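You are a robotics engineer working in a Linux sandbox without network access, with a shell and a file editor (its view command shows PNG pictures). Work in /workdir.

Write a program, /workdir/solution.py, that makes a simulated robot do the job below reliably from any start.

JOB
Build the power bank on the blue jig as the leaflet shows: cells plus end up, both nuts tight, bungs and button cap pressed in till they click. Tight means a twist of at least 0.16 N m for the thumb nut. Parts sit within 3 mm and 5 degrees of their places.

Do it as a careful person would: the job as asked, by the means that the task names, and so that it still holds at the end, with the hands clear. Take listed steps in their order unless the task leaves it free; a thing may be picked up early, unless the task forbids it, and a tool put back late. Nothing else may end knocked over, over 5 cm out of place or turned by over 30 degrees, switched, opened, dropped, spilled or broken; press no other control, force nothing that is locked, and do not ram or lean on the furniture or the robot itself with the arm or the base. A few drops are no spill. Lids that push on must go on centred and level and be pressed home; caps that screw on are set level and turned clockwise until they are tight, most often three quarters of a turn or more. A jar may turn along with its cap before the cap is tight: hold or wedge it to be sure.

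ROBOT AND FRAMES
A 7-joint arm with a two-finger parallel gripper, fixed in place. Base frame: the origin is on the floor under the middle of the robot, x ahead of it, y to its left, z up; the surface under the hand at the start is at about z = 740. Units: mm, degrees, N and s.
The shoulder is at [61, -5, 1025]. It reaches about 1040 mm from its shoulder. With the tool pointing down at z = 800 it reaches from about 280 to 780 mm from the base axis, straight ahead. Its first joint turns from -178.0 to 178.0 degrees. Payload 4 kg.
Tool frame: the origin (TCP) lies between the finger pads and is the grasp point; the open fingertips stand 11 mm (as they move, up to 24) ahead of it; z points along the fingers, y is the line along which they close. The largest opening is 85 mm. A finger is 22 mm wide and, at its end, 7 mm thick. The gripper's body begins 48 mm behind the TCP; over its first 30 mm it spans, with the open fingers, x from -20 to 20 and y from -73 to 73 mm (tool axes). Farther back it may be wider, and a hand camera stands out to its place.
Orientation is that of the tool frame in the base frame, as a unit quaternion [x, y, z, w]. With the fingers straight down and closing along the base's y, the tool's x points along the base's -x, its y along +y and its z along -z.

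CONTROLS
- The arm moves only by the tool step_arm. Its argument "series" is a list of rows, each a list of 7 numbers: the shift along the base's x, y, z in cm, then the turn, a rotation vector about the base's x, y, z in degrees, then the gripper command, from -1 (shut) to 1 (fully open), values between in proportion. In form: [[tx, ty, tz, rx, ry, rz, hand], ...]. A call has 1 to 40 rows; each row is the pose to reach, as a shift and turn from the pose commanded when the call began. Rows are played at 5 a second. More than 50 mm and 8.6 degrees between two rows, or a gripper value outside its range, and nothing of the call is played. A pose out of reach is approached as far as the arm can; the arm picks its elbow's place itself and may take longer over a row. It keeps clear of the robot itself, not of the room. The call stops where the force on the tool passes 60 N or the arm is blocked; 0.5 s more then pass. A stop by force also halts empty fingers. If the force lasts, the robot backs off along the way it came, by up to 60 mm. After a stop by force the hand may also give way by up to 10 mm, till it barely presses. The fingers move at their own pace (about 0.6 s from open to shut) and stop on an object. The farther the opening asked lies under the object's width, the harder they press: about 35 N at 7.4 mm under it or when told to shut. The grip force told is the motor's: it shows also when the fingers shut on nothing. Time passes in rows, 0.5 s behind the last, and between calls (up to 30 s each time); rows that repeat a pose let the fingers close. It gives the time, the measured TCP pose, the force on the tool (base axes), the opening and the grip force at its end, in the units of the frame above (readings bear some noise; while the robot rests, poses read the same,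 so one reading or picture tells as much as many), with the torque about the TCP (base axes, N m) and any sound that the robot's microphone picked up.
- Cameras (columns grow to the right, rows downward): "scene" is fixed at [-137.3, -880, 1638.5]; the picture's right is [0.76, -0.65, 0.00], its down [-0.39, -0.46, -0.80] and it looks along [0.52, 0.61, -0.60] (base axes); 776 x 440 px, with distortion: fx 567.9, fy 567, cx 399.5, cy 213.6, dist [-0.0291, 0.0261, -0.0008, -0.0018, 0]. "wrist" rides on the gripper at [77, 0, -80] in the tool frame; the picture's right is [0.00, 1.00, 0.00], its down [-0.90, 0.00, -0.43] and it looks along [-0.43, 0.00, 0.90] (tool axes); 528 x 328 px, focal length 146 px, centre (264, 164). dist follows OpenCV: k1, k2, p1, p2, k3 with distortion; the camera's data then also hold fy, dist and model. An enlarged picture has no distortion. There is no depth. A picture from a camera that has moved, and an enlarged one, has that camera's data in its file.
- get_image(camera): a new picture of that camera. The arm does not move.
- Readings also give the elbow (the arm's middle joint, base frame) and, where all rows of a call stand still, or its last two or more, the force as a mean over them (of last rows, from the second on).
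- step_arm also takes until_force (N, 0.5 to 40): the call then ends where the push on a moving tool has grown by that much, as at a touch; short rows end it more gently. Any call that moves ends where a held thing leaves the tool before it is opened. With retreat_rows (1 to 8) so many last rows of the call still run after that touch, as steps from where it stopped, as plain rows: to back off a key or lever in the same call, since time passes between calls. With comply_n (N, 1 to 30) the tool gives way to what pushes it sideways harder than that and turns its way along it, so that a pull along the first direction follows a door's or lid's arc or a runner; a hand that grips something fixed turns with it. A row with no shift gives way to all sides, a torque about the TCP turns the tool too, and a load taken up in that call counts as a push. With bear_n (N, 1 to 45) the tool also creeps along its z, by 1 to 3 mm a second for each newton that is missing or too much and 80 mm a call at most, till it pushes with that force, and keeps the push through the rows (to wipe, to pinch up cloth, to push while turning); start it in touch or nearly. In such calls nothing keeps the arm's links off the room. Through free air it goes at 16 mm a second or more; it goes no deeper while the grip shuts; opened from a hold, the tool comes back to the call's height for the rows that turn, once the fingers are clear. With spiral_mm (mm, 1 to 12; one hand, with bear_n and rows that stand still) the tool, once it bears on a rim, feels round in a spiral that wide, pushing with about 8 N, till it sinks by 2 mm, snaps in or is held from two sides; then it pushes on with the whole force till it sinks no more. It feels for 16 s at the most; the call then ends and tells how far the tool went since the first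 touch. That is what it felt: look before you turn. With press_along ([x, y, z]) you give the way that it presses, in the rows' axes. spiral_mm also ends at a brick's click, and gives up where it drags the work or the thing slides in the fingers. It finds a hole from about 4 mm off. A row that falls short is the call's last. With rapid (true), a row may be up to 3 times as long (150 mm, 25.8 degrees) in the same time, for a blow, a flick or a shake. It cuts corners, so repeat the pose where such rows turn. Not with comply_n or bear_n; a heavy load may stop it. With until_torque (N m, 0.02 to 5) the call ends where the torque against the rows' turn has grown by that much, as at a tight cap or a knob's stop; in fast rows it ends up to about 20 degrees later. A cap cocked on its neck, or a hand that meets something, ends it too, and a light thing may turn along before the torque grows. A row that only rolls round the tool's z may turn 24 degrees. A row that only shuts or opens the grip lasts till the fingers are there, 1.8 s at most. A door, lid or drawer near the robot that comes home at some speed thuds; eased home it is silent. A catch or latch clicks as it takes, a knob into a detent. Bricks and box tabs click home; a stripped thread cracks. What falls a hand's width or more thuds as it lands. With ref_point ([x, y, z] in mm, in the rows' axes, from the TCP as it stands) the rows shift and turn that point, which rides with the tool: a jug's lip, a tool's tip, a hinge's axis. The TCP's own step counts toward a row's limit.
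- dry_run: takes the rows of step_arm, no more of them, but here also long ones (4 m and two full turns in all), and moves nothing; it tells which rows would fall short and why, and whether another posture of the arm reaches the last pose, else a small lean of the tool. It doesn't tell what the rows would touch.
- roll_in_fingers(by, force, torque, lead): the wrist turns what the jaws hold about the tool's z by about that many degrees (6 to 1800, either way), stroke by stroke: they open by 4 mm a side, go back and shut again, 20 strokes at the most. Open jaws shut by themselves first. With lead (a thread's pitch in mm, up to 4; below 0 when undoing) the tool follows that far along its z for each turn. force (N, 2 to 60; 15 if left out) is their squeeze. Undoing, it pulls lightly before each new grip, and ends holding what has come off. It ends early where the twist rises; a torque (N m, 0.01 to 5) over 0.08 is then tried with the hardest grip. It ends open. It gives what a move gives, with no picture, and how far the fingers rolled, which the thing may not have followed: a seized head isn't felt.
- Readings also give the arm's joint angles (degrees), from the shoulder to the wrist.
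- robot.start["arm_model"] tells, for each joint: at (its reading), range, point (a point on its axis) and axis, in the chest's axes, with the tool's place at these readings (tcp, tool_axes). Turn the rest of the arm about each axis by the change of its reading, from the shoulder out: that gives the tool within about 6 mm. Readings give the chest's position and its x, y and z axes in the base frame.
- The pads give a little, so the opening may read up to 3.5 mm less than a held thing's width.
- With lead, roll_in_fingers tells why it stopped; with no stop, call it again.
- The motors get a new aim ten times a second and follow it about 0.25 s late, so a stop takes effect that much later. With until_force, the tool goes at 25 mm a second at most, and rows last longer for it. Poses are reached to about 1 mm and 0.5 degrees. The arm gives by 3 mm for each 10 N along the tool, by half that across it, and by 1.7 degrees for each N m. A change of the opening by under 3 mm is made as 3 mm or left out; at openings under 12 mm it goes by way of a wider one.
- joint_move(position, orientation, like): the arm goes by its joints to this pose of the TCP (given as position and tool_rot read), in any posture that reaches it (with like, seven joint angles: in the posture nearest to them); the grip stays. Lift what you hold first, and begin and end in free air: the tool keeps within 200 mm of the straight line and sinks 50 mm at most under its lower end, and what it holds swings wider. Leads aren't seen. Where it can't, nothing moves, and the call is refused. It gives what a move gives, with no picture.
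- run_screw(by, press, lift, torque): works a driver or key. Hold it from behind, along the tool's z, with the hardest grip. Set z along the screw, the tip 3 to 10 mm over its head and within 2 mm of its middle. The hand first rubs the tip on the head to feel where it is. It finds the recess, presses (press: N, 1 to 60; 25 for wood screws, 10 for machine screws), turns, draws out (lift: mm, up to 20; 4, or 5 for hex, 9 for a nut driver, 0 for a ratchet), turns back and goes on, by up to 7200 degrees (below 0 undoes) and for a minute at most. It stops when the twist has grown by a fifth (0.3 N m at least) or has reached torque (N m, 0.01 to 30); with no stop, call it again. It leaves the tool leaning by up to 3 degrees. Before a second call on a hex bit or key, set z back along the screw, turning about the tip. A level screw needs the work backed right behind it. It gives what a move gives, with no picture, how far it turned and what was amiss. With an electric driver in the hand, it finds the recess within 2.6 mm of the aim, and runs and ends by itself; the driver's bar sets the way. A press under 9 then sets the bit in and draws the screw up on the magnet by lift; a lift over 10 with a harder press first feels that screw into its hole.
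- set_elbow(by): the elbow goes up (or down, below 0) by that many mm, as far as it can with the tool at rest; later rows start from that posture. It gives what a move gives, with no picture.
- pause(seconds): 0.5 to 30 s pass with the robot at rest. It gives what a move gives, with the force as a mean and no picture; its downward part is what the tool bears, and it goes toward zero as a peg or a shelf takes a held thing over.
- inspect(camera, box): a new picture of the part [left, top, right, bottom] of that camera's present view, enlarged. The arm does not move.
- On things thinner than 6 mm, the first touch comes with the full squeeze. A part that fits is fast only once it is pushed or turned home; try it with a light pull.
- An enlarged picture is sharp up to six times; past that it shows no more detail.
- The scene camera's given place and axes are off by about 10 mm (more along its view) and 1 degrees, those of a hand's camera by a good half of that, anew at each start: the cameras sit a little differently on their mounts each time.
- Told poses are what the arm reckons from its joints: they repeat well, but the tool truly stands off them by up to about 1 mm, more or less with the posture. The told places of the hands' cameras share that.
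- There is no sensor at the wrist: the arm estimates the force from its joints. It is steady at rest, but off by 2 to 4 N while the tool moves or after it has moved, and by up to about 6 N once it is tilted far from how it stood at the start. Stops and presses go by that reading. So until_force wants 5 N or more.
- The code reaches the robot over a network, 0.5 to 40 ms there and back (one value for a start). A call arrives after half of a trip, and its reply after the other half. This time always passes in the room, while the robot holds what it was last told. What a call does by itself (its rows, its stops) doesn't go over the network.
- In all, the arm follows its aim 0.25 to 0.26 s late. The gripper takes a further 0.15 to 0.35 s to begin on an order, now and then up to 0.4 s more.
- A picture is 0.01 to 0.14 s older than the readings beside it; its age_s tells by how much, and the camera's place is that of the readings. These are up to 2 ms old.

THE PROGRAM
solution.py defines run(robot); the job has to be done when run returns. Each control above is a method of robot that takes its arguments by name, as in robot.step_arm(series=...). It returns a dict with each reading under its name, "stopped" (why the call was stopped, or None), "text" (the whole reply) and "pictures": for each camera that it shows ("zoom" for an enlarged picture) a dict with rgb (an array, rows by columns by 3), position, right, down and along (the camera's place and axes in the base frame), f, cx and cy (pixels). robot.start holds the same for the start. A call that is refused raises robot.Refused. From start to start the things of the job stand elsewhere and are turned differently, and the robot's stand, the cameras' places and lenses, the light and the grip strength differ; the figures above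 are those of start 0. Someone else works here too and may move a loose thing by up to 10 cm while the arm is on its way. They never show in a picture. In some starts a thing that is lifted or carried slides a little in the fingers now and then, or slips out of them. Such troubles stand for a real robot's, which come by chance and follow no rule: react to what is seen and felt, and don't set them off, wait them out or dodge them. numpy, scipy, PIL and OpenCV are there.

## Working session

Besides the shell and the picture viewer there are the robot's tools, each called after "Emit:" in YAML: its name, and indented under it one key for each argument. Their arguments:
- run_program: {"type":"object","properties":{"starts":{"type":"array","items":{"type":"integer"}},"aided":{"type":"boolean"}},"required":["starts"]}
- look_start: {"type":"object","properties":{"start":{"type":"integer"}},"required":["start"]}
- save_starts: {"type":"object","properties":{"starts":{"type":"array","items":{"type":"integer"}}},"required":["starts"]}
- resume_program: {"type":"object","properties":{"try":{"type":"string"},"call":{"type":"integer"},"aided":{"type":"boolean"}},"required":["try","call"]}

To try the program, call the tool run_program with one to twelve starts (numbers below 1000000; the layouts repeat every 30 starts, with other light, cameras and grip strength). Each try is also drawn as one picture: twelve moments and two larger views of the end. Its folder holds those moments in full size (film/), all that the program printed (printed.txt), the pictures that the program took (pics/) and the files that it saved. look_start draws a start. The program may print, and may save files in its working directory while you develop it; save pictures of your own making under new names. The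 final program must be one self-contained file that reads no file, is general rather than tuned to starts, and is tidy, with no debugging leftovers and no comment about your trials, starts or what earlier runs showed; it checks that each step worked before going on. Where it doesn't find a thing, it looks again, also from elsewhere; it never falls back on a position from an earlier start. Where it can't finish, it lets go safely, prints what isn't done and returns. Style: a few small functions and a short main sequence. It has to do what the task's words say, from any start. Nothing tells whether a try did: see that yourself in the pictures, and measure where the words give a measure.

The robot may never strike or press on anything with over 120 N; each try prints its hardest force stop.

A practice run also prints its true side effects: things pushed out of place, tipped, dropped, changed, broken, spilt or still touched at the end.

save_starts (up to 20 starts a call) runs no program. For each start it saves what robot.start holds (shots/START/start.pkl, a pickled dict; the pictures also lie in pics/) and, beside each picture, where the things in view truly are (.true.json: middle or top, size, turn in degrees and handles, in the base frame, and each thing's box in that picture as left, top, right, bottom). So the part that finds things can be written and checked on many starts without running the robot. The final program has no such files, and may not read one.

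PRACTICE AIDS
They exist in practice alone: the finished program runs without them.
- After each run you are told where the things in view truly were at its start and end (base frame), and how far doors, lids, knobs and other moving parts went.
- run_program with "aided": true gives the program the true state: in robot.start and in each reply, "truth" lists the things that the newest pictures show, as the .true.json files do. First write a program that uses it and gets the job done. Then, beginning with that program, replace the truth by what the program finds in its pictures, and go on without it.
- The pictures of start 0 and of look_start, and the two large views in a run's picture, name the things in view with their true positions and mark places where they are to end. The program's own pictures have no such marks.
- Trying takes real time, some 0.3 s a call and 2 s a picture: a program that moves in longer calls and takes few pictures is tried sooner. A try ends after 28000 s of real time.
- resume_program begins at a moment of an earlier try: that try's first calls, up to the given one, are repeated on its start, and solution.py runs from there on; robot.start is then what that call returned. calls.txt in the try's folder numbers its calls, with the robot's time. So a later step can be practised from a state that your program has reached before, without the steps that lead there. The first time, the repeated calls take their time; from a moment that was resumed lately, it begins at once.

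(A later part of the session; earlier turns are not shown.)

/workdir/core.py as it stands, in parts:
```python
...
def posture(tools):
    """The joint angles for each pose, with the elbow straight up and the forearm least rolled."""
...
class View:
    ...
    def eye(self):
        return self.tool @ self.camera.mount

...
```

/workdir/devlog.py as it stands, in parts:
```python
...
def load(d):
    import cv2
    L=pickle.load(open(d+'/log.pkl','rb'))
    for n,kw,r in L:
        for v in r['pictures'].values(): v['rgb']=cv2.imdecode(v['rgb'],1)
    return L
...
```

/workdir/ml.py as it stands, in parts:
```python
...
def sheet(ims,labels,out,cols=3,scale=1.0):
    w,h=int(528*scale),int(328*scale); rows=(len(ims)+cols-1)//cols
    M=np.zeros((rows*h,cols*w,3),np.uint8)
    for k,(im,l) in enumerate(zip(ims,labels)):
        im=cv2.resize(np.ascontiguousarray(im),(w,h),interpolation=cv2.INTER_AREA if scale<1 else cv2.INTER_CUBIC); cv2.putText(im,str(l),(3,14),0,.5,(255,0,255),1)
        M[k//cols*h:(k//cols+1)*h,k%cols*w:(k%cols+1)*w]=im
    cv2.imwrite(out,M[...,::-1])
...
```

Emit:
run_program:
  starts: [210,211,20,21,22,23,24,25,26,27,28,29]

```text
start 210: the program ran to its end; ended at 1735 s after 749 calls; force stops 0; side effects: none; picture: runs/033_start210/film.png
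truly, at the start (base frame, mm): cell cradle middle [664.0, 197.0, 800.0], turned 82.0 degrees; round cell middle [382.0, 340.0, 772.0], turned -86.0 degrees; round cell middle [500.0, 301.0, 780.0], turned -44.0 degrees; round cell middle [415.0, 104.0, 772.0], turned -63.0 degrees; round cell middle [707.0, 442.0, 772.0], turned 127.0 degrees; round cell middle [611.0, 250.0, 772.0], turned 109.0 degrees; round cell middle [648.0, 34.0, 772.0], turned 83.0 degrees; brass pillar middle [681.0, 89.0, 763.0], turned -151.0 degrees; nylon spacer middle [453.0, -226.0, 744.0], turned 102.0 degrees; brass pillar middle [550.0, 344.0, 771.0], turned 15.0 degrees; nylon spacer middle [473.0, -242.0, 746.0], turned -87.0 degrees; contact bar middle [523.0, -220.0, 760.0], turned -90.0 degrees; booster board middle [588.0, -220.0, 762.0], turned -90.0 degrees; case sleeve middle [755.0, 314.0, 785.0], turned -90.0 degrees; port lid middle [653.0, -220.0, 760.0], turned -90.0 degrees; thumb nut middle [750.0, -232.0, 746.0], turned 7.0 degrees
truly, at the end (base frame, mm): cell cradle middle [546.0, 5.0, 812.0], turned 90.0 degrees; case sleeve middle [547.0, 5.0, 807.0], turned 90.0 degrees; port lid middle [547.0, 5.0, 857.0], turned 90.0 degrees; thumb nut middle [547.0, -64.0, 867.0], turned -87.0 degrees; thumb nut middle [546.0, 74.0, 867.0], turned 87.0 degrees; dust bung middle [547.0, -28.0, 862.0], turned -90.0 degrees; dust bung middle [547.0, 37.0, 862.0], turned 90.0 degrees; button cap middle [547.0, 5.0, 862.0], turned -121.0 degrees; cell stand middle [523.0, 274.0, 751.0], turned -94.0 degrees; leaflet middle [891.0, 6.0, 873.0], turned -92.0 degrees; kit board middle [591.0, -285.0, 749.0], turned -90.0 degrees
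spacer: stopped in row 5: the held thing left the tool; trying again
thumb nut: stopped in row 19: the held thing left the tool; trying again
The power bank is built.

start 211: the program ran to its end; ended at 1595 s after 704 calls; force stops 0; side effects: none; picture: runs/033_start211/film.png
truly, at the start (base frame, mm): cell cradle middle [595.0, 326.0, 800.0], turned -69.0 degrees; round cell middle [324.0, 345.0, 772.0], turned 18.0 degrees; round cell middle [401.0, 237.0, 780.0], turned -54.0 degrees; round cell middle [541.0, 196.0, 772.0], turned -17.0 degrees; round cell middle [741.0, 426.0, 772.0], turned 172.0 degrees; round cell middle [450.0, 224.0, 780.0], turned 96.0 degrees; round cell middle [633.0, 42.0, 772.0], turned 130.0 degrees; brass pillar middle [456.0, 73.0, 763.0], turned 29.0 degrees; nylon spacer middle [375.0, -290.0, 744.0], turned -144.0 degrees; brass pillar middle [523.0, 437.0, 763.0], turned -101.0 degrees; nylon spacer middle [444.0, -437.0, 744.0], turned 73.0 degrees; contact bar middle [459.0, -154.0, 760.0], turned -89.0 degrees; booster board middle [524.0, -152.0, 762.0], turned -89.0 degrees; case sleeve middle [750.0, 245.0, 785.0], turned -104.0 degrees; port lid middle [589.0, -151.0, 760.0], turned -89.0 degrees; thumb nut middle [429.0, -267.0, 754.0], turned -120.0 degrees
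truly, at the end (base frame, mm): cell cradle middle [546.0, 55.0, 812.0], turned -90.0 degrees; case sleeve middle [546.0, 55.0, 807.0], turned -90.0 degrees; port lid middle [546.0, 55.0, 857.0], turned 90.0 degrees; thumb nut middle [546.0, -14.0, 867.0], turned -89.0 degrees; thumb nut middle [546.0, 124.0, 867.0], turned 61.0 degrees; dust bung middle [546.0, 87.0, 862.0], turned 90.0 degrees; dust bung middle [546.0, 23.0, 862.0], turned -90.0 degrees; button cap middle [546.0, 55.0, 862.0], turned 58.0 degrees; cell stand middle [419.0, 206.0, 751.0], turned -104.0 degrees; kit board middle [528.0, -217.0, 749.0], turned -89.0 degrees; leaflet middle [913.0, 14.0, 873.0], turned -88.0 degrees
spacer: the spacer has moved; trying again
The power bank is built.

start 20: the program ran to its end; ended at 2502 s after 1586 calls; force stops 0; side effects: none; picture: runs/033_start20/film.png
truly, at the start (base frame, mm): cell cradle middle [391.0, 200.0, 800.0], turned -69.0 degrees; round cell middle [422.0, 387.0, 772.0], turned -59.0 degrees; round cell middle [469.0, 346.0, 772.0], turned 117.0 degrees; round cell middle [487.0, 204.0, 772.0], turned 119.0 degrees; round cell middle [626.0, 481.0, 772.0], turned 160.0 degrees; round cell middle [637.0, 351.0, 780.0], turned 124.0 degrees; round cell middle [707.0, 24.0, 772.0], turned -147.0 degrees; brass pillar middle [414.0, 20.0, 763.0], turned -63.0 degrees; nylon spacer middle [545.0, -428.0, 744.0], turned -40.0 degrees; brass pillar middle [523.0, 302.0, 763.0], turned -131.0 degrees; nylon spacer middle [673.0, 95.0, 744.0], turned 174.0 degrees; contact bar middle [573.0, -170.0, 760.0], turned -90.0 degrees; booster board middle [638.0, -170.0, 762.0], turned -90.0 degrees; case sleeve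 middle [784.0, 65.0, 785.0], turned 91.0 degrees; port lid middle [703.0, -170.0, 760.0], turned -90.0 degrees; thumb nut middle [820.0, -369.0, 746.0], turned -176.0 degrees
truly, at the end (base frame, mm): cell cradle middle [402.0, -293.0, 800.0], turned 44.0 degrees; round cell middle [422.0, 387.0, 772.0], turned -59.0 degrees; round cell middle [469.0, 346.0, 772.0], turned 117.0 degrees; round cell middle [487.0, 204.0, 772.0], turned 119.0 degrees; round cell middle [707.0, 24.0, 772.0], turned -147.0 degrees; brass pillar middle [414.0, 20.0, 763.0], turned -63.0 degrees; nylon spacer middle [545.0, -428.0, 744.0], turned -40.0 degrees; nylon spacer middle [673.0, 95.0, 744.0], turned 174.0 degrees; contact bar middle [573.0, -170.0, 760.0], turned -90.0 degrees; booster board middle [638.0, -170.0, 762.0], turned -90.0 degrees; case sleeve middle [784.0, 65.0, 785.0], turned 91.0 degrees; port lid middle [703.0, -170.0, 760.0], turned -90.0 degrees; thumb nut middle [820.0, -369.0, 746.0], turned -176.0 degrees; thumb nut middle [676.0, -23.0, 746.0], turned 104.0 degrees; dust bung middle [455.0, -112.0, 746.0], turned 55.0 degrees; dust bung middle [591.0, -11.0, 758.0], turned -11.0 degrees
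cradle: the part did not go in; trying again
cradle: the part did not go in; trying again
cradle: the part did not go in; trying again
cradle: the part did not go in; trying again
cradle: the part did not go in; trying again
cradle: it is not in its place; trying again
cradle: the part did not go in; trying again
cradle: it is not in its place; trying again
cradle: the part did not go in; trying again
cradle: stopped in row 13: the held thing left the tool; trying again
cradle: the part did not go in; trying again
cradle: stopped in row 6: the held thing left the tool; trying again
cradle: the part did not go in; trying again
cradle: it is not in its place; trying again
cradle: it is not in its place; trying again
cradle: the cradle was not gripped; trying again
cradle: the part did not go in; trying again
cradle: it is not in its place; trying again
cradle: it is not in its place; trying again
cradle: the part did not go in; trying again
cradle: it is not in its place; trying again
cradle: the part did not go in; trying again
cradle: it is not in its place; trying again
cradle: the part did not go in; trying again
Not done: a cradle could not be built in. Still missing: cradle, cell, pillar, contact bar, spacer, board, sleeve, lid, thumb nut, button cap, bung.

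start 21: the program ran to its end; ended at 530 s after 272 calls; force stops 3, the hardest at 60 N; side effects: none; picture: runs/033_start21/film.png
truly, at the start (base frame, mm): cell cradle middle [603.0, 474.0, 800.0], turned -104.0 degrees; round cell middle [425.0, 639.0, 772.0], turned 48.0 degrees; round cell middle [428.0, 495.0, 780.0], turned -31.0 degrees; round cell middle [436.0, 446.0, 780.0], turned 19.0 degrees; round cell middle [672.0, 478.0, 772.0], turned 163.0 degrees; round cell middle [478.0, 503.0, 780.0], turned 119.0 degrees; round cell middle [667.0, 372.0, 772.0], turned 156.0 degrees; brass pillar middle [689.0, 559.0, 763.0], turned -70.0 degrees; nylon spacer middle [709.0, 42.0, 744.0], turned -143.0 degrees; brass pillar middle [663.0, 251.0, 763.0], turned 21.0 degrees; nylon spacer middle [425.0, 161.0, 744.0], turned -63.0 degrees; contact bar middle [459.0, -22.0, 760.0], turned -95.0 degrees; booster board middle [524.0, -27.0, 762.0], turned -95.0 degrees; case sleeve middle [726.0, 268.0, 785.0], turned 91.0 degrees; port lid middle [588.0, -32.0, 760.0], turned -95.0 degrees; thumb nut middle [742.0, 131.0, 746.0], turned -65.0 degrees
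truly, at the end (base frame, mm): cell cradle middle [477.0, 205.0, 759.0], turned 90.0 degrees; round cell middle [425.0, 639.0, 772.0], turned 48.0 degrees; round cell middle [497.0, 173.0, 763.0], turned 151.0 degrees; round cell middle [495.0, 153.0, 762.0], turned 104.0 degrees; round cell middle [672.0, 478.0, 772.0], turned 163.0 degrees; round cell middle [495.0, 195.0, 762.0], turned 28.0 degrees; round cell middle [549.0, 215.0, 784.0], turned -116.0 degrees; brass pillar middle [689.0, 559.0, 763.0], turned -70.0 degrees; nylon spacer middle [709.0, 42.0, 744.0], turned -143.0 degrees; brass pillar middle [663.0, 251.0, 763.0], turned 21.0 degrees; nylon spacer middle [425.0, 161.0, 744.0], turned -63.0 degrees; contact bar middle [459.0, -22.0, 760.0], turned -95.0 degrees; booster board middle [524.0, -27.0, 762.0], turned -95.0 degrees; case sleeve middle [726.0, 268.0, 785.0], turned 91.0 degrees; port lid middle [588.0, -32.0, 760.0], turned -95.0 degrees; thumb nut middle [742.0, 131.0, 746.0], turned -65.0 degrees
cell: stopped in row 14: the force on the tool passed its limit at 60 N (the readings are from after the stop); trying again
cell: stopped in row 14: the arm was blocked (hand on something outside); trying again
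cell: stopped in row 14: the arm was blocked (hand on something outside); trying again
cell: stopped in row 14: the arm was blocked (hand on something outside); trying again
cell: stopped in row 14: the arm was blocked (hand on something outside); trying again
cell: stopped in row 14: the arm was blocked (hand on something outside); trying again
cell: stopped in row 14: the arm was blocked (hand on something outside); trying again
cell: stopped in row 14: the arm was blocked (hand on something outside); trying again
cell: stopped in row 14: the arm was blocked (hand on something outside); trying again
cell: stopped in row 14: the arm was blocked (hand on something outside); trying again
cell: stopped in row 14: the arm was blocked (hand on something outside); trying again
cell: stopped in row 14: the arm was blocked (hand on something outside); trying again
cell: stopped in row 14: the force on the tool passed its limit at 60 N (the readings are from after the stop); trying again
cell: stopped in row 14: the arm was blocked (hand on something outside); trying again
cell: stopped in row 14: the force on the tool passed its limit at 60 N (the readings are from after the stop); trying again
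cell: stopped in row 14: the arm was blocked (hand on something outside); trying again
cell: stopped in row 14: the arm was blocked (hand on something outside); trying again
cell: stopped in row 14: the arm was blocked (hand on something outside); trying again
cell: stopped in row 14: the arm was blocked (hand on something outside); trying again
cell: stopped in row 14: the arm was blocked (hand on something outside); trying again
cell: stopped in row 14: the arm was blocked (hand on something outside); trying again
cell: stopped in row 14: the arm was blocked (hand on something outside); trying again
cell: stopped in row 14: the arm was blocked (hand on something outside); trying again
cell: it is not in its place; trying again
cell: it is not in its place; trying again
Not done: a cell could not be built in. Still missing: cell, pillar, contact bar, spacer, board, sleeve, lid, thumb nut, button cap, bung.

start 22: the program ran to its end; ended at 1538 s after 675 calls; force stops 0; side effects: none; picture: runs/033_start22/film.png
truly, at the start (base frame, mm): cell cradle middle [684.0, 25.0, 800.0], turned 39.0 degrees; round cell middle [505.0, 395.0, 772.0], turned 131.0 degrees; round cell middle [434.0, 183.0, 772.0], turned 12.0 degrees; round cell middle [494.0, 232.0, 780.0], turned 6.0 degrees; round cell middle [780.0, 386.0, 772.0], turned 0.0 degrees; round cell middle [548.0, 279.0, 780.0], turned 106.0 degrees; round cell middle [656.0, 187.0, 772.0], turned -95.0 degrees; brass pillar middle [484.0, 118.0, 763.0], turned 169.0 degrees; nylon spacer middle [707.0, -88.0, 744.0], turned -31.0 degrees; brass pillar middle [620.0, 188.0, 763.0], turned 152.0 degrees; contact bar middle [523.0, -220.0, 760.0], turned -90.0 degrees; booster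 board middle [588.0, -220.0, 762.0], turned -90.0 degrees; case sleeve middle [658.0, 366.0, 785.0], turned -120.0 degrees; port lid middle [653.0, -220.0, 760.0], turned -90.0 degrees; thumb nut middle [457.0, 15.0, 746.0], turned -164.0 degrees; thumb nut middle [818.0, -314.0, 746.0], turned 156.0 degrees
truly, at the end (base frame, mm): cell cradle middle [547.0, 5.0, 812.0], turned 90.0 degrees; case sleeve middle [547.0, 5.0, 807.0], turned -90.0 degrees; port lid middle [547.0, 5.0, 857.0], turned 90.0 degrees; thumb nut middle [547.0, -64.0, 867.0], turned 109.0 degrees; thumb nut middle [547.0, 74.0, 867.0], turned 106.0 degrees; dust bung middle [547.0, -27.0, 862.0], turned -90.0 degrees; dust bung middle [547.0, 37.0, 862.0], turned 90.0 degrees; button cap middle [547.0, 5.0, 862.0], turned 103.0 degrees; cell stand middle [521.0, 255.0, 751.0], turned -94.0 degrees; leaflet middle [894.0, -46.0, 873.0], turned -85.0 degrees; kit board middle [591.0, -285.0, 749.0], turned -90.0 degrees
The power bank is built.

start 23: the program ran to its end; ended at 1750 s after 768 calls; force stops 0; side effects: none; picture: runs/033_start23/film.png
truly, at the start (base frame, mm): cell cradle middle [672.0, 143.0, 800.0], turned -76.0 degrees; round cell middle [430.0, 414.0, 772.0], turned -147.0 degrees; round cell middle [450.0, 294.0, 780.0], turned -26.0 degrees; round cell middle [462.0, 245.0, 780.0], turned 24.0 degrees; round cell middle [625.0, 394.0, 772.0], turned 93.0 degrees; round cell middle [499.0, 306.0, 780.0], turned 124.0 degrees; round cell middle [703.0, 256.0, 772.0], turned -102.0 degrees; brass pillar middle [571.0, 451.0, 763.0], turned 25.0 degrees; nylon spacer middle [383.0, 54.0, 744.0], turned -57.0 degrees; brass pillar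 middle [661.0, -16.0, 763.0], turned -58.0 degrees; nylon spacer middle [861.0, -296.0, 744.0], turned -5.0 degrees; contact bar middle [523.0, -170.0, 760.0], turned -90.0 degrees; booster board middle [588.0, -170.0, 762.0], turned -90.0 degrees; case sleeve middle [713.0, 430.0, 785.0], turned -51.0 degrees; port lid middle [653.0, -170.0, 760.0], turned -90.0 degrees; thumb nut middle [460.0, -264.0, 746.0], turned -67.0 degrees
truly, at the end (base frame, mm): cell cradle middle [546.0, 55.0, 812.0], turned 90.0 degrees; case sleeve middle [547.0, 56.0, 807.0], turned 90.0 degrees; port lid middle [547.0, 55.0, 857.0], turned 90.0 degrees; thumb nut middle [547.0, -14.0, 867.0], turned -57.0 degrees; thumb nut middle [546.0, 124.0, 867.0], turned -45.0 degrees; dust bung middle [547.0, 88.0, 862.0], turned 90.0 degrees; dust bung middle [547.0, 23.0, 862.0], turned 90.0 degrees; button cap middle [547.0, 55.0, 862.0], turned 46.0 degrees; cell stand middle [480.0, 275.0, 751.0], turned -76.0 degrees; leaflet middle [906.0, 55.0, 873.0], turned -87.0 degrees; kit board middle [591.0, -235.0, 749.0], turned -90.0 degrees
sleeve: the sleeve was not gripped; trying again
sleeve: the sleeve was not gripped; trying again
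sleeve: the sleeve was not gripped; trying again
sleeve: the sleeve was not gripped; trying again
sleeve: the sleeve was not gripped; trying again
sleeve: the sleeve was not gripped; trying again
The power bank is built.

start 24: the program ran to its end; ended at 1514 s after 656 calls; force stops 0; side effects: none; picture: runs/033_start24/film.png
truly, at the start (base frame, mm): cell cradle middle [590.0, 307.0, 800.0], turned -128.0 degrees; round cell middle [536.0, 476.0, 772.0], turned 46.0 degrees; round cell middle [438.0, 428.0, 772.0], turned 99.0 degrees; round cell middle [385.0, 48.0, 772.0], turned -48.0 degrees; round cell middle [742.0, 400.0, 772.0], turned 138.0 degrees; round cell middle [455.0, 265.0, 780.0], turned 109.0 degrees; round cell middle [627.0, 79.0, 772.0], turned 42.0 degrees; brass pillar middle [690.0, 202.0, 763.0], turned 95.0 degrees; nylon spacer middle [447.0, -24.0, 744.0], turned 63.0 degrees; brass pillar middle [462.0, 22.0, 763.0], turned 7.0 degrees; nylon spacer middle [458.0, -300.0, 744.0], turned -128.0 degrees; contact bar middle [523.0, -120.0, 760.0], turned -90.0 degrees; booster board middle [588.0, -120.0, 762.0], turned -90.0 degrees; case sleeve middle [857.0, 388.0, 785.0], turned 119.0 degrees; port lid middle [653.0, -120.0, 760.0], turned -90.0 degrees; thumb nut middle [320.0, -26.0, 746.0], turned -33.0 degrees
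truly, at the end (base frame, mm): cell cradle middle [546.0, 105.0, 812.0], turned -90.0 degrees; case sleeve middle [546.0, 105.0, 807.0], turned -90.0 degrees; port lid middle [546.0, 105.0, 857.0], turned 90.0 degrees; thumb nut middle [546.0, 36.0, 867.0], turned -57.0 degrees; thumb nut middle [545.0, 174.0, 867.0], turned 109.0 degrees; dust bung middle [546.0, 74.0, 862.0], turned 90.0 degrees; dust bung middle [546.0, 138.0, 862.0], turned -90.0 degrees; button cap middle [546.0, 105.0, 862.0], turned 92.0 degrees; cell stand middle [429.0, 241.0, 751.0], turned -91.0 degrees; leaflet middle [905.0, 11.0, 873.0], turned -92.0 degrees; kit board middle [591.0, -185.0, 749.0], turned -90.0 degrees
The power bank is built.

start 25: the program ran to its end; ended at 2079 s after 928 calls; force stops 0; side effects: none; picture: runs/033_start25/film.png
truly, at the start (base frame, mm): cell cradle middle [532.0, 555.0, 800.0], turned -138.0 degrees; round cell middle [435.0, 396.0, 772.0], turned -46.0 degrees; round cell middle [531.0, 384.0, 780.0], turned -45.0 degrees; round cell middle [410.0, 282.0, 772.0], turned -16.0 degrees; round cell middle [586.0, 430.0, 780.0], turned 55.0 degrees; round cell middle [581.0, 380.0, 780.0], turned 105.0 degrees; round cell middle [671.0, 125.0, 772.0], turned -14.0 degrees; brass pillar middle [717.0, 95.0, 763.0], turned -42.0 degrees; nylon spacer middle [437.0, -277.0, 744.0], turned -108.0 degrees; brass pillar middle [446.0, 49.0, 763.0], turned -146.0 degrees; nylon spacer middle [722.0, 54.0, 744.0], turned 142.0 degrees; contact bar middle [568.0, -103.0, 760.0], turned -90.0 degrees; booster board middle [633.0, -103.0, 762.0], turned -90.0 degrees; case sleeve middle [676.0, 248.0, 785.0], turned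 85.0 degrees; port lid middle [698.0, -103.0, 760.0], turned -90.0 degrees; thumb nut middle [633.0, -369.0, 746.0], turned -33.0 degrees
truly, at the end (base frame, mm): cell cradle middle [546.0, 105.0, 812.0], turned -90.0 degrees; case sleeve middle [546.0, 105.0, 807.0], turned 90.0 degrees; port lid middle [545.0, 105.0, 857.0], turned 90.0 degrees; thumb nut middle [546.0, 36.0, 867.0], turned -33.0 degrees; thumb nut middle [545.0, 174.0, 867.0], turned 109.0 degrees; dust bung middle [545.0, 137.0, 862.0], turned -90.0 degrees; dust bung middle [546.0, 73.0, 862.0], turned -89.0 degrees; button cap middle [545.0, 105.0, 862.0], turned 136.0 degrees; cell stand middle [554.0, 357.0, 751.0], turned -95.0 degrees; leaflet middle [892.0, 143.0, 873.0], turned -87.0 degrees; kit board middle [636.0, -168.0, 749.0], turned -90.0 degrees
cell: it is not in its place; trying again
pillar: stopped in row 17: the held thing left the tool; trying again
pillar: the pillar has moved; trying again
lid: stopped in row 4: the held thing left the tool; trying again
The power bank is built.

start 26: the program ran to its end; ended at 2145 s after 989 calls; force stops 0; side effects: none; picture: runs/033_start26/film.png
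truly, at the start (base frame, mm): cell cradle middle [662.0, 395.0, 800.0], turned -86.0 degrees; round cell middle [419.0, 442.0, 772.0], turned 117.0 degrees; round cell middle [387.0, 309.0, 772.0], turned 127.0 degrees; round cell middle [423.0, 169.0, 772.0], turned 85.0 degrees; round cell middle [635.0, 515.0, 772.0], turned 28.0 degrees; round cell middle [561.0, 380.0, 780.0], turned 110.0 degrees; round cell middle [679.0, 233.0, 772.0], turned 27.0 degrees; brass pillar middle [624.0, 156.0, 763.0], turned -124.0 degrees; nylon spacer middle [436.0, -356.0, 744.0], turned 36.0 degrees; brass pillar middle [362.0, 154.0, 763.0], turned 127.0 degrees; nylon spacer middle [613.0, -3.0, 744.0], turned 153.0 degrees; contact bar middle [523.0, -120.0, 760.0], turned -90.0 degrees; booster board middle [588.0, -120.0, 762.0], turned -90.0 degrees; case sleeve middle [742.0, 490.0, 785.0], turned 96.0 degrees; port lid middle [653.0, -120.0, 760.0], turned -90.0 degrees; thumb nut middle [695.0, 56.0, 746.0], turned -171.0 degrees
truly, at the end (base frame, mm): cell cradle middle [546.0, 105.0, 812.0], turned 90.0 degrees; case sleeve middle [547.0, 105.0, 807.0], turned -90.0 degrees; port lid middle [547.0, 105.0, 857.0], turned 90.0 degrees; thumb nut middle [547.0, 174.0, 867.0], turned 159.0 degrees; thumb nut middle [547.0, 36.0, 867.0], turned 141.0 degrees; dust bung middle [547.0, 137.0, 862.0], turned -90.0 degrees; dust bung middle [547.0, 73.0, 862.0], turned 90.0 degrees; button cap middle [547.0, 105.0, 862.0], turned -108.0 degrees; cell stand middle [536.0, 355.0, 751.0], turned -90.0 degrees; leaflet middle [838.0, 172.0, 873.0], turned -91.0 degrees; kit board middle [591.0, -185.0, 749.0], turned -90.0 degrees
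cell: stopped in row 6: the held thing left the tool; trying again
cell: stopped in row 1: the held thing left the tool; trying again
spacer: stopped in row 10: the held thing left the tool; trying again
sleeve: stopped in row 12: the held thing left the tool; trying again
sleeve: stopped in row 7: the held thing left the tool; trying again
bung: stopped in row 16: the held thing left the tool; trying again
The power bank is built.

start 27: the program ran to its end; ended at 1621 s after 698 calls; force stops 0; side effects: none; picture: runs/033_start27/film.png
truly, at the start (base frame, mm): cell cradle middle [696.0, 242.0, 800.0], turned -103.0 degrees; round cell middle [457.0, 392.0, 772.0], turned 35.0 degrees; round cell middle [438.0, 328.0, 772.0], turned -171.0 degrees; round cell middle [519.0, 322.0, 780.0], turned 11.0 degrees; round cell middle [674.0, 450.0, 772.0], turned 164.0 degrees; round cell middle [568.0, 373.0, 780.0], turned 111.0 degrees; round cell middle [631.0, 183.0, 772.0], turned -145.0 degrees; brass pillar middle [607.0, 554.0, 763.0], turned 130.0 degrees; nylon spacer middle [450.0, 151.0, 744.0], turned 3.0 degrees; brass pillar middle [429.0, 64.0, 763.0], turned 42.0 degrees; nylon spacer middle [421.0, -419.0, 744.0], turned -59.0 degrees; contact bar middle [523.0, -120.0, 760.0], turned -90.0 degrees; booster board middle [588.0, -120.0, 762.0], turned -90.0 degrees; case sleeve middle [773.0, 463.0, 785.0], turned 124.0 degrees; port lid middle [653.0, -120.0, 760.0], turned -90.0 degrees; thumb nut middle [615.0, -383.0, 746.0], turned 179.0 degrees
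truly, at the end (base frame, mm): cell cradle middle [546.0, 105.0, 812.0], turned 90.0 degrees; case sleeve middle [547.0, 105.0, 807.0], turned -90.0 degrees; port lid middle [547.0, 105.0, 857.0], turned 90.0 degrees; thumb nut middle [547.0, 36.0, 867.0], turned -175.0 degrees; thumb nut middle [547.0, 174.0, 867.0], turned -119.0 degrees; dust bung middle [547.0, 137.0, 862.0], turned -90.0 degrees; dust bung middle [547.0, 73.0, 862.0], turned -90.0 degrees; button cap middle [547.0, 105.0, 862.0], turned 119.0 degrees; cell stand middle [543.0, 348.0, 751.0], turned -89.0 degrees; leaflet middle [916.0, 151.0, 873.0], turned -90.0 degrees; kit board middle [591.0, -185.0, 749.0], turned -90.0 degrees
thumb nut: the thumb nut has moved; trying again
The power bank is built.

start 28: the program ran to its end; ended at 1717 s after 761 calls; force stops 0; side effects: none; picture: runs/033_start28/film.png
truly, at the start (base frame, mm): cell cradle middle [682.0, 462.0, 800.0], turned 92.0 degrees; round cell middle [432.0, 376.0, 772.0], turned -38.0 degrees; round cell middle [435.0, 245.0, 772.0], turned 39.0 degrees; round cell middle [451.0, 67.0, 772.0], turned 52.0 degrees; round cell middle [588.0, 434.0, 772.0], turned -98.0 degrees; round cell middle [555.0, 323.0, 780.0], turned 110.0 degrees; round cell middle [659.0, -22.0, 772.0], turned 98.0 degrees; brass pillar middle [751.0, 51.0, 763.0], turned -133.0 degrees; nylon spacer middle [381.0, -279.0, 744.0], turned 66.0 degrees; brass pillar middle [665.0, 76.0, 763.0], turned 130.0 degrees; nylon spacer middle [444.0, -169.0, 744.0], turned 160.0 degrees; contact bar middle [559.0, -211.0, 760.0], turned -79.0 degrees; booster board middle [623.0, -199.0, 762.0], turned -79.0 degrees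; case sleeve middle [800.0, 385.0, 785.0], turned -89.0 degrees; port lid middle [687.0, -187.0, 760.0], turned -79.0 degrees; thumb nut middle [421.0, -98.0, 746.0], turned 140.0 degrees
truly, at the end (base frame, mm): cell cradle middle [546.0, 55.0, 812.0], turned -90.0 degrees; case sleeve middle [545.0, 55.0, 807.0], turned -90.0 degrees; port lid middle [546.0, 56.0, 857.0], turned 90.0 degrees; thumb nut middle [546.0, -14.0, 867.0], turned 122.0 degrees; thumb nut middle [545.0, 124.0, 867.0], turned 133.0 degrees; dust bung middle [546.0, 23.0, 862.0], turned 90.0 degrees; dust bung middle [546.0, 88.0, 862.0], turned -90.0 degrees; button cap middle [546.0, 56.0, 862.0], turned -3.0 degrees; cell stand middle [531.0, 298.0, 751.0], turned -90.0 degrees; leaflet middle [906.0, 10.0, 873.0], turned -88.0 degrees
cradle: it is not in its place; trying again
sleeve: the sleeve was not gripped; trying again
sleeve: the sleeve was not gripped; trying again
The power bank is built.

start 29: the program ran to its end; ended at 1431 s after 609 calls; force stops 0; side effects: none; picture: runs/033_start29/film.png
truly, at the start (base frame, mm): cell cradle middle [753.0, 409.0, 800.0], turned -128.0 degrees; round cell middle [476.0, 357.0, 772.0], turned 123.0 degrees; round cell middle [561.0, 330.0, 780.0], turned -40.0 degrees; round cell middle [505.0, 153.0, 772.0], turned 29.0 degrees; round cell middle [506.0, 462.0, 772.0], turned -66.0 degrees; round cell middle [611.0, 330.0, 780.0], turned 110.0 degrees; round cell middle [677.0, 258.0, 772.0], turned -94.0 degrees; brass pillar middle [775.0, 268.0, 763.0], turned 77.0 degrees; nylon spacer middle [425.0, 35.0, 744.0], turned 6.0 degrees; brass pillar middle [486.0, 48.0, 763.0], turned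 42.0 degrees; nylon spacer middle [529.0, 38.0, 744.0], turned -116.0 degrees; contact bar middle [585.0, -185.0, 760.0], turned -86.0 degrees; booster board middle [650.0, -181.0, 762.0], turned -86.0 degrees; case sleeve middle [745.0, 124.0, 785.0], turned 123.0 degrees; port lid middle [715.0, -176.0, 760.0], turned -86.0 degrees; thumb nut middle [355.0, -269.0, 746.0], turned -127.0 degrees
truly, at the end (base frame, mm): cell cradle middle [597.0, 55.0, 812.0], turned 90.0 degrees; case sleeve middle [597.0, 55.0, 807.0], turned -90.0 degrees; port lid middle [597.0, 55.0, 857.0], turned 90.0 degrees; thumb nut middle [597.0, -14.0, 867.0], turned -116.0 degrees; thumb nut middle [597.0, 124.0, 867.0], turned -97.0 degrees; dust bung middle [597.0, 23.0, 862.0], turned 90.0 degrees; dust bung middle [597.0, 87.0, 862.0], turned -90.0 degrees; button cap middle [597.0, 55.0, 862.0], turned 31.0 degrees; cell stand middle [586.0, 305.0, 751.0], turned -90.0 degrees; leaflet middle [959.0, 27.0, 873.0], turned -87.0 degrees; kit board middle [657.0, -245.0, 749.0], turned -86.0 degrees
The power bank is built.
```

```bash
cd /workdir; ls runs/033_start20 runs/033_start20/pics | head -40; cat ml.py; head -130 runs/033_start20/calls.txt | awk '{printf "%s:%s:%s ", $1,$2,$4}'; echo; cat runs/033_start21/calls.txt | awk '{printf "%s:%s:%s ", $1,$2,$4}'
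```

```text
runs/033_start20:
calls.txt
film
film.png
pics
printed.txt
solution.py

runs/033_start20/pics:
000_scene.json
000_scene.png
000_wrist.json
000_wrist.png
012_zoom.json
012_zoom.png
015_zoom.json
015_zoom.png
019_zoom.json
019_zoom.png
023_zoom.json
023_zoom.png
025_zoom.json
025_zoom.png
027_zoom.json
027_zoom.png
028_zoom.json
028_zoom.png
036_zoom.json
036_zoom.png
039_zoom.json
039_zoom.png
041_zoom.json
041_zoom.png
043_zoom.json
043_zoom.png
046_zoom.json
046_zoom.png
048_zoom.json
048_zoom.png
050_zoom.json
import sys,cv2,numpy as np
from devlog import load
def sheet(ims,labels,out,cols=3,scale=1.0):
    w,h=int(528*scale),int(328*scale); rows=(len(ims)+cols-1)//cols
    M=np.zeros((rows*h,cols*w,3),np.uint8)
    for k,(im,l) in enumerate(zip(ims,labels)):
        im=cv2.resize(np.ascontiguousarray(im),(w,h),interpolation=cv2.INTER_AREA if scale<1 else cv2.INTER_CUBIC); cv2.putText(im,str(l),(3,14),0,.5,(255,0,255),1)
        M[k//cols*h:(k//cols+1)*h,k%cols*w:(k%cols+1)*w]=im
    cv2.imwrite(out,M[...,::-1])
if __name__=='__main__':
    L=load(sys.argv[1]); idx=[int(i) for i in sys.argv[4:]]
    sheet([list(L[i][2]['pictures'].values())[0]['rgb'] for i in idx],idx,'/tmp/m.png',int(sys.argv[2]),float(sys.argv[3]))
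1:4.6:step_arm 2:6.5:step_arm 3:7.2:step_arm 4:9.8:joint_move 5:12.0:joint_move 6:14.2:joint_move 7:16.4:joint_move 8:17.3:step_arm 9:17.3:inspect 10:22.5:step_arm 11:22.5:inspect 12:27.1:step_arm 13:31.0:step_arm 14:31.0:inspect 15:35.5:step_arm 16:36.9:step_arm 17:36.9:inspect 18:39.0:step_arm 19:39.0:inspect 20:41.2:step_arm 21:41.2:inspect 22:41.2:inspect 23:44.1:step_arm 24:47.2:step_arm 25:48.3:step_arm 26:49.8:step_arm 27:54.8:step_arm 28:54.8:inspect 29:56.7:step_arm 30:56.8:inspect 31:58.7:step_arm 32:58.7:inspect 33:61.2:step_arm 34:61.3:inspect 35:62.9:step_arm 36:63.0:inspect 37:64.9:step_arm 38:64.9:inspect 39:67.1:step_arm 40:67.1:inspect 41:69.1:step_arm 42:69.1:inspect 43:70.8:step_arm 44:70.8:inspect 45:73.3:step_arm 46:73.4:inspect 47:75.0:step_arm 48:75.0:inspect 49:76.9:step_arm 50:77.0:inspect 51:78.9:step_arm 52:79.0:inspect 53:81.1:step_arm 54:81.1:inspect 55:83.5:step_arm 56:83.5:inspect 57:118.0:step_arm 58:118.8:step_arm 59:118.8:inspect 60:121.3:step_arm 61:121.4:inspect 62:123.9:step_arm 63:124.0:inspect 64:131.5:step_arm 65:132.7:step_arm 66:134.6:step_arm 67:136.8:joint_move 68:139.0:joint_move 69:140.5:step_arm 70:140.5:inspect 71:141.5:step_arm 72:143.6:step_arm 73:145.1:step_arm 74:146.4:step_arm 75:150.6:step_arm 76:150.6:inspect 77:152.6:step_arm 78:152.6:inspect 79:154.4:step_arm 80:156.1:step_arm 81:157.0:step_arm 82:158.8:step_arm 83:159.8:step_arm 84:161.5:step_arm 85:162.4:step_arm 86:164.1:step_arm 87:165.0:step_arm 88:166.8:step_arm 89:167.7:step_arm 90:169.1:step_arm 91:170.0:step_arm 92:171.8:step_arm 93:172.7:step_arm 94:174.5:step_arm 95:175.4:step_arm 96:177.1:step_arm 97:178.0:step_arm 98:179.7:step_arm 99:180.6:step_arm 100:182.3:step_arm 101:183.2:step_arm 102:185.0:step_arm 103:185.9:step_arm 104:187.6:step_arm 105:188.6:step_arm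 106:190.3:step_arm 107:191.2:step_arm 108:192.9:step_arm 109:193.8:step_arm 110:195.7:step_arm 111:196.6:step_arm 112:198.4:step_arm 113:199.3:step_arm 114:201.1:step_arm 115:202.0:step_arm 116:203.7:step_arm 117:204.6:step_arm 118:206.1:step_arm 119:207.0:step_arm 120:208.7:step_arm 121:209.6:step_arm 122:211.4:step_arm 123:212.3:step_arm 124:214.0:step_arm 125:214.9:step_arm 126:216.7:step_arm 127:217.6:step_arm 128:219.3:step_arm 129:220.2:step_arm 130:221.8:step_arm 
1:4.6:step_arm 2:6.1:step_arm 3:6.1:inspect 4:11.3:step_arm 5:11.3:inspect 6:15.8:step_arm 7:19.8:step_arm 8:19.8:inspect 9:24.4:step_arm 10:25.7:step_arm 11:25.7:inspect 12:27.9:step_arm 13:27.9:inspect 14:30.0:step_arm 15:30.0:inspect 16:30.0:inspect 17:33.0:step_arm 18:36.3:step_arm 19:37.4:step_arm 20:38.9:step_arm 21:44.2:step_arm 22:44.9:step_arm 23:44.9:inspect 24:46.9:step_arm 25:46.9:inspect 26:48.7:step_arm 27:48.7:inspect 28:51.0:step_arm 29:51.0:inspect 30:52.8:step_arm 31:52.8:inspect 32:54.7:step_arm 33:54.7:inspect 34:57.1:step_arm 35:57.1:inspect 36:59.2:step_arm 37:59.2:inspect 38:60.8:step_arm 39:60.8:inspect 40:63.2:step_arm 41:63.2:inspect 42:65.1:step_arm 43:65.1:inspect 44:67.1:step_arm 45:67.1:inspect 46:68.9:step_arm 47:68.9:inspect 48:71.3:step_arm 49:71.3:inspect 50:74.0:step_arm 51:74.0:inspect 52:108.0:step_arm 53:108.0:inspect 54:111.4:step_arm 55:111.4:inspect 56:114.8:step_arm 57:114.8:inspect 58:122.3:step_arm 59:126.4:step_arm 60:126.4:inspect 61:127.4:step_arm 62:129.7:step_arm 63:131.2:step_arm 64:132.5:step_arm 65:137.2:step_arm 66:141.7:step_arm 67:142.8:step_arm 68:142.8:inspect 69:144.7:step_arm 70:144.7:inspect 71:146.5:step_arm 72:149.1:step_arm 73:150.4:step_arm 74:151.9:step_arm 75:151.9:inspect 76:156.3:step_arm 77:156.3:inspect 78:158.9:step_arm 79:158.9:inspect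 80:161.5:step_arm 81:161.5:inspect 82:165.2:step_arm 83:165.2:inspect 84:167.8:step_arm 85:167.8:inspect 86:170.3:step_arm 87:170.4:inspect 88:174.8:step_arm 89:174.8:inspect 90:175.7:step_arm 91:178.1:step_arm 92:179.6:step_arm 93:180.9:step_arm 94:184.8:step_arm 95:184.8:inspect 96:186.2:step_arm 97:186.2:inspect 98:187.5:step_arm 99:190.3:step_arm 100:191.8:step_arm 101:193.4:step_arm 102:193.4:inspect 103:197.0:step_arm 104:197.0:inspect 105:200.2:step_arm 106:200.2:inspect 107:203.3:step_arm 108:203.3:inspect 109:209.6:step_arm 110:209.6:inspect 111:210.5:step_arm 112:212.6:step_arm 113:214.3:step_arm 114:215.7:step_arm 115:219.6:step_arm 116:219.6:inspect 117:221.0:step_arm 118:221.0:inspect 119:222.2:step_arm 120:225.1:step_arm 121:226.6:step_arm 122:228.1:step_arm 123:228.1:inspect 124:231.7:step_arm 125:231.7:inspect 126:234.9:step_arm 127:234.9:inspect 128:238.0:step_arm 129:238.0:inspect 130:242.5:step_arm 131:242.5:inspect 132:243.5:step_arm 133:245.6:step_arm 134:247.1:step_arm 135:248.4:step_arm 136:252.5:step_arm 137:252.5:inspect 138:253.9:step_arm 139:253.9:inspect 140:255.2:step_arm 141:258.3:step_arm 142:260.2:step_arm 143:261.8:step_arm 144:261.8:inspect 145:265.4:step_arm 146:265.4:inspect 147:269.3:step_arm 148:273.0:step_arm 149:273.0:inspect 150:277.0:step_arm 151:280.7:step_arm 152:280.7:inspect 153:284.7:step_arm 154:288.3:step_arm 155:288.3:inspect 156:292.3:step_arm 157:296.0:step_arm 158:296.0:inspect 159:300.0:step_arm 160:303.6:step_arm 161:303.6:inspect 162:307.6:step_arm 163:311.2:step_arm 164:311.2:inspect 165:315.3:step_arm 166:318.9:step_arm 167:318.9:inspect 168:322.9:step_arm 169:326.5:step_arm 170:326.5:inspect 171:330.6:step_arm 172:334.2:step_arm 173:334.2:inspect 174:338.2:step_arm 175:341.8:step_arm 176:341.8:inspect 177:345.8:step_arm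 178:349.4:step_arm 179:349.4:inspect 180:353.5:step_arm 181:357.1:step_arm 182:357.1:inspect 183:361.0:step_arm 184:364.6:step_arm 185:364.6:inspect 186:368.6:step_arm 187:372.2:step_arm 188:372.2:inspect 189:375.9:step_arm 190:379.6:step_arm 191:379.6:inspect 192:383.6:step_arm 193:387.3:step_arm 194:387.3:inspect 195:391.3:step_arm 196:394.9:step_arm 197:394.9:inspect 198:399.0:step_arm 199:402.6:step_arm 200:402.6:inspect 201:406.6:step_arm 202:410.3:step_arm 203:410.3:inspect 204:414.3:step_arm 205:417.9:step_arm 206:417.9:inspect 207:421.9:step_arm 208:425.6:step_arm 209:425.6:inspect 210:429.6:step_arm 211:433.2:step_arm 212:433.2:inspect 213:437.2:step_arm 214:440.8:step_arm 215:440.8:inspect 216:444.3:step_arm 217:445.6:step_arm 218:446.5:joint_move 219:448.1:step_arm 220:448.1:inspect 221:451.6:step_arm 222:451.6:inspect 223:458.5:step_arm 224:458.5:inspect 225:459.4:step_arm 226:461.7:step_arm 227:463.4:step_arm 228:464.8:step_arm 229:469.3:step_arm 230:470.4:step_arm 231:470.4:inspect 232:471.8:step_arm 233:471.8:inspect 234:473.1:step_arm 235:476.2:step_arm 236:477.5:step_arm 237:479.0:step_arm 238:479.0:inspect 239:482.2:step_arm 240:482.2:inspect 241:484.2:step_arm 242:484.2:inspect 243:486.3:step_arm 244:486.3:inspect 245:491.2:step_arm 246:491.2:inspect 247:493.8:step_arm 248:493.8:inspect 249:496.4:step_arm 250:496.4:inspect 251:501.4:step_arm 252:501.4:inspect 253:502.4:step_arm 254:504.7:step_arm 255:506.2:step_arm 256:507.6:step_arm 257:510.7:step_arm 258:510.7:inspect 259:512.1:step_arm 260:512.1:inspect 261:513.4:step_arm 262:516.5:step_arm 263:518.0:step_arm 264:519.5:step_arm 265:519.5:inspect 266:523.3:step_arm 267:523.3:inspect 268:525.4:step_arm 269:525.4:inspect 270:527.5:step_arm 271:527.5:inspect 272:530.0:step_arm 
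```

View /workdir/runs/033_start21/film.png

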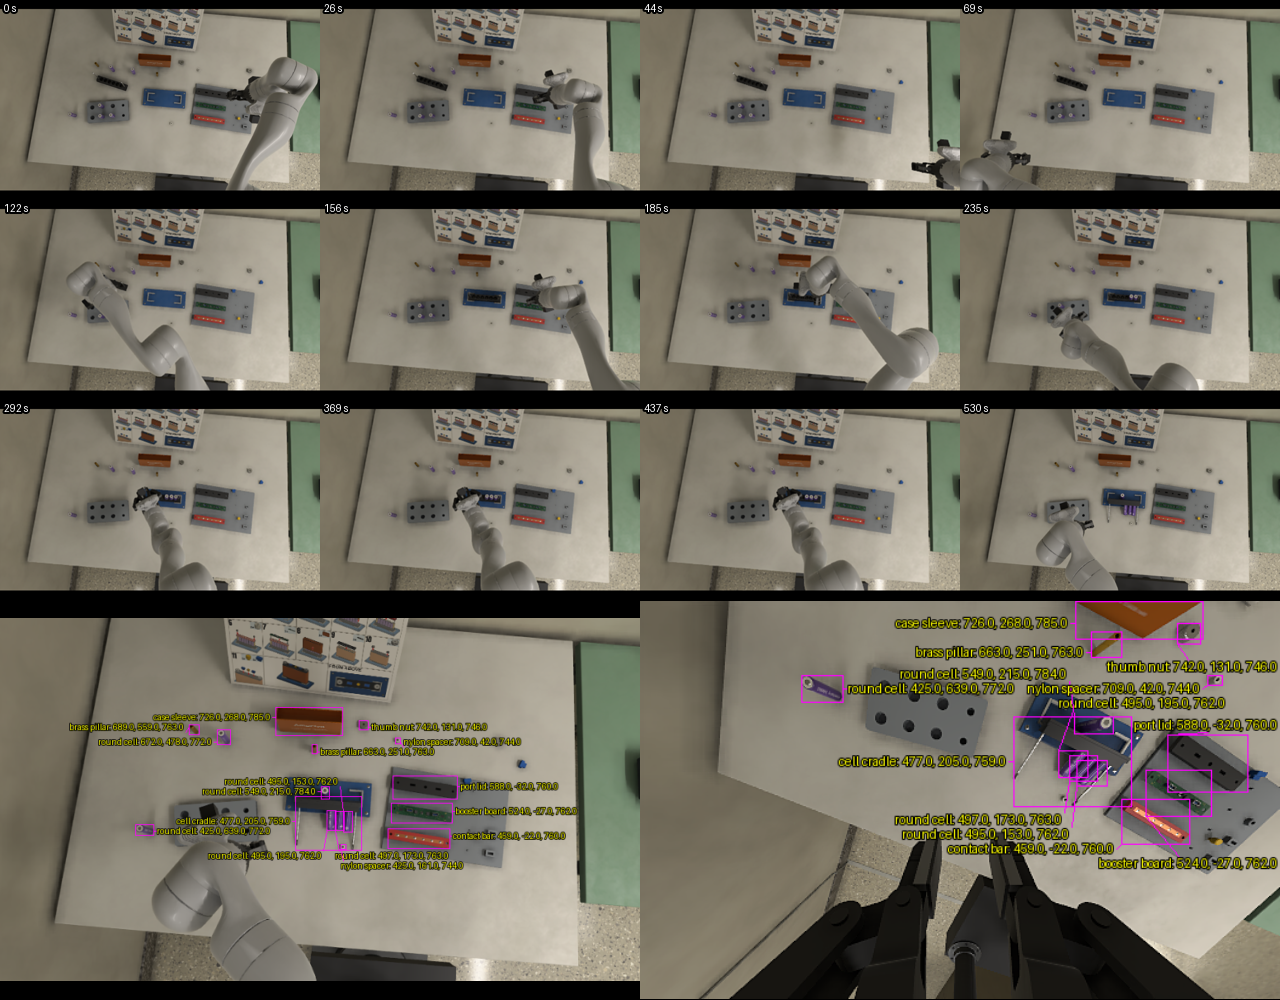

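```bash
cd /workdir; rm -f /tmp/m.png; cat runs/033_start21/pics/$(ls runs/033_start21/pics | grep json | sed -n 5p); cat > pz.py <<'E'
"""pz.py run cols scale first last : sheet of the k-th zoom pictures with their tool poses"""
import sys,glob,json,cv2,numpy as np
from ml import sheet
import core
def zooms(run):
    d=sorted(glob.glob('/workdir/runs/'+run+'*'))[0]
    F=sorted(glob.glob(d+'/pics/*_zoom.png'),key=lambda f:int(f.split('/')[-1].split('_')[0]))
    calls=[int(l.split()[0]) for l in open(d+'/calls.txt') if 'inspect' in l]
    return dict(zip(calls,F))
def tool(f):
    j=json.load(open(f[:-3]+'json')); e=np.eye(4); e[:3,:3]=np.array([j['right'],j['down'],j['along']]).T; e[:3,3]=j['position']
    return e@np.linalg.inv(core.MOUNT)
if __name__=='__main__':
    Z=zooms(sys.argv[1]); C=[]
    for a in sys.argv[4:]:
        lo,_,hi=a.partition('-'); C+=[c for c in Z if int(lo)<=c<=int(hi or lo)]
    for c in C:
        t=tool(Z[c]); print(c,t[:3,3].round(1),'z',t[:3,2].round(2),'x',t[:3,0].round(2),'post',core.posture(t).round(0))
    sheet([cv2.imread(Z[c])[...,::-1] for c in C],C,'/tmp/m.png',int(sys.argv[2]),float(sys.argv[3]))
E
python pz.py 033_start21 4 0.7 139-155 212-224
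```

```text
{"position": [544.4, 238.5, 988.8], "right": [-0.9758, -0.2185, 0.0013], "down": [-0.2102, 0.9405, 0.2671], "along": [-0.0596, 0.2603, -0.9637], "f": 281.7, "cx": 263.7, "cy": 288.7, "age_s": 0.018}139 [547.2 193.9 851.5] z [-0. -0. -1.] x [-0.01  1.   -0.  ] post [22. 40.  0. 86.  0. 54. 68.]
144 [546.6 193.6 851.7] z [-0. -0. -1.] x [-0.01  1.   -0.  ] post [22. 40.  0. 86.  0. 54. 68.]
146 [689.3 162.9 886.7] z [ 0.15  0.09 -0.98] x [0.84 0.51 0.18] post [13. 47.  0. 66. -4. 58. 20.]
149 [686.8 161.  882.9] z [ 0.14  0.09 -0.99] x [0.84 0.51 0.17] post [13. 47.  0. 66. -4. 58. 20.]
152 [688.3 163.6 885.4] z [ 0.15  0.1  -0.98] x [0.84 0.51 0.18] post [13. 47.  0. 66. -4. 57. 20.]
155 [688.  162.  885.3] z [ 0.14  0.09 -0.99] x [0.84 0.51 0.17] post [13. 47.  0. 65. -4. 58. 20.]
212 [688.7 162.9 885.6] z [ 0.15  0.09 -0.98] x [0.84 0.51 0.18] post [13. 47.  0. 66. -4. 58. 20.]
215 [688.2 162.9 884.4] z [ 0.14  0.1  -0.99] x [0.84 0.51 0.17] post [13. 47.  0. 65. -4. 58. 20.]
220 [528.5 287.  833.7] z [ 0.6   0.37 -0.71] x [0.6  0.37 0.7 ] post [ 32.  37.   0. 129.  -0. -31.   0.]
222 [492.2 483.6 886.4] z [ 0.15  0.09 -0.98] x [0.84 0.51 0.17] post [ 50.  47.   0.  66.   4.  58. -20.]
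224 [667.9 370.8 838.3] z [ 0.14  0.1  -0.98] x [0.8  0.57 0.18] post [31. 59.  0. 50. -1. 61.  5.]
```

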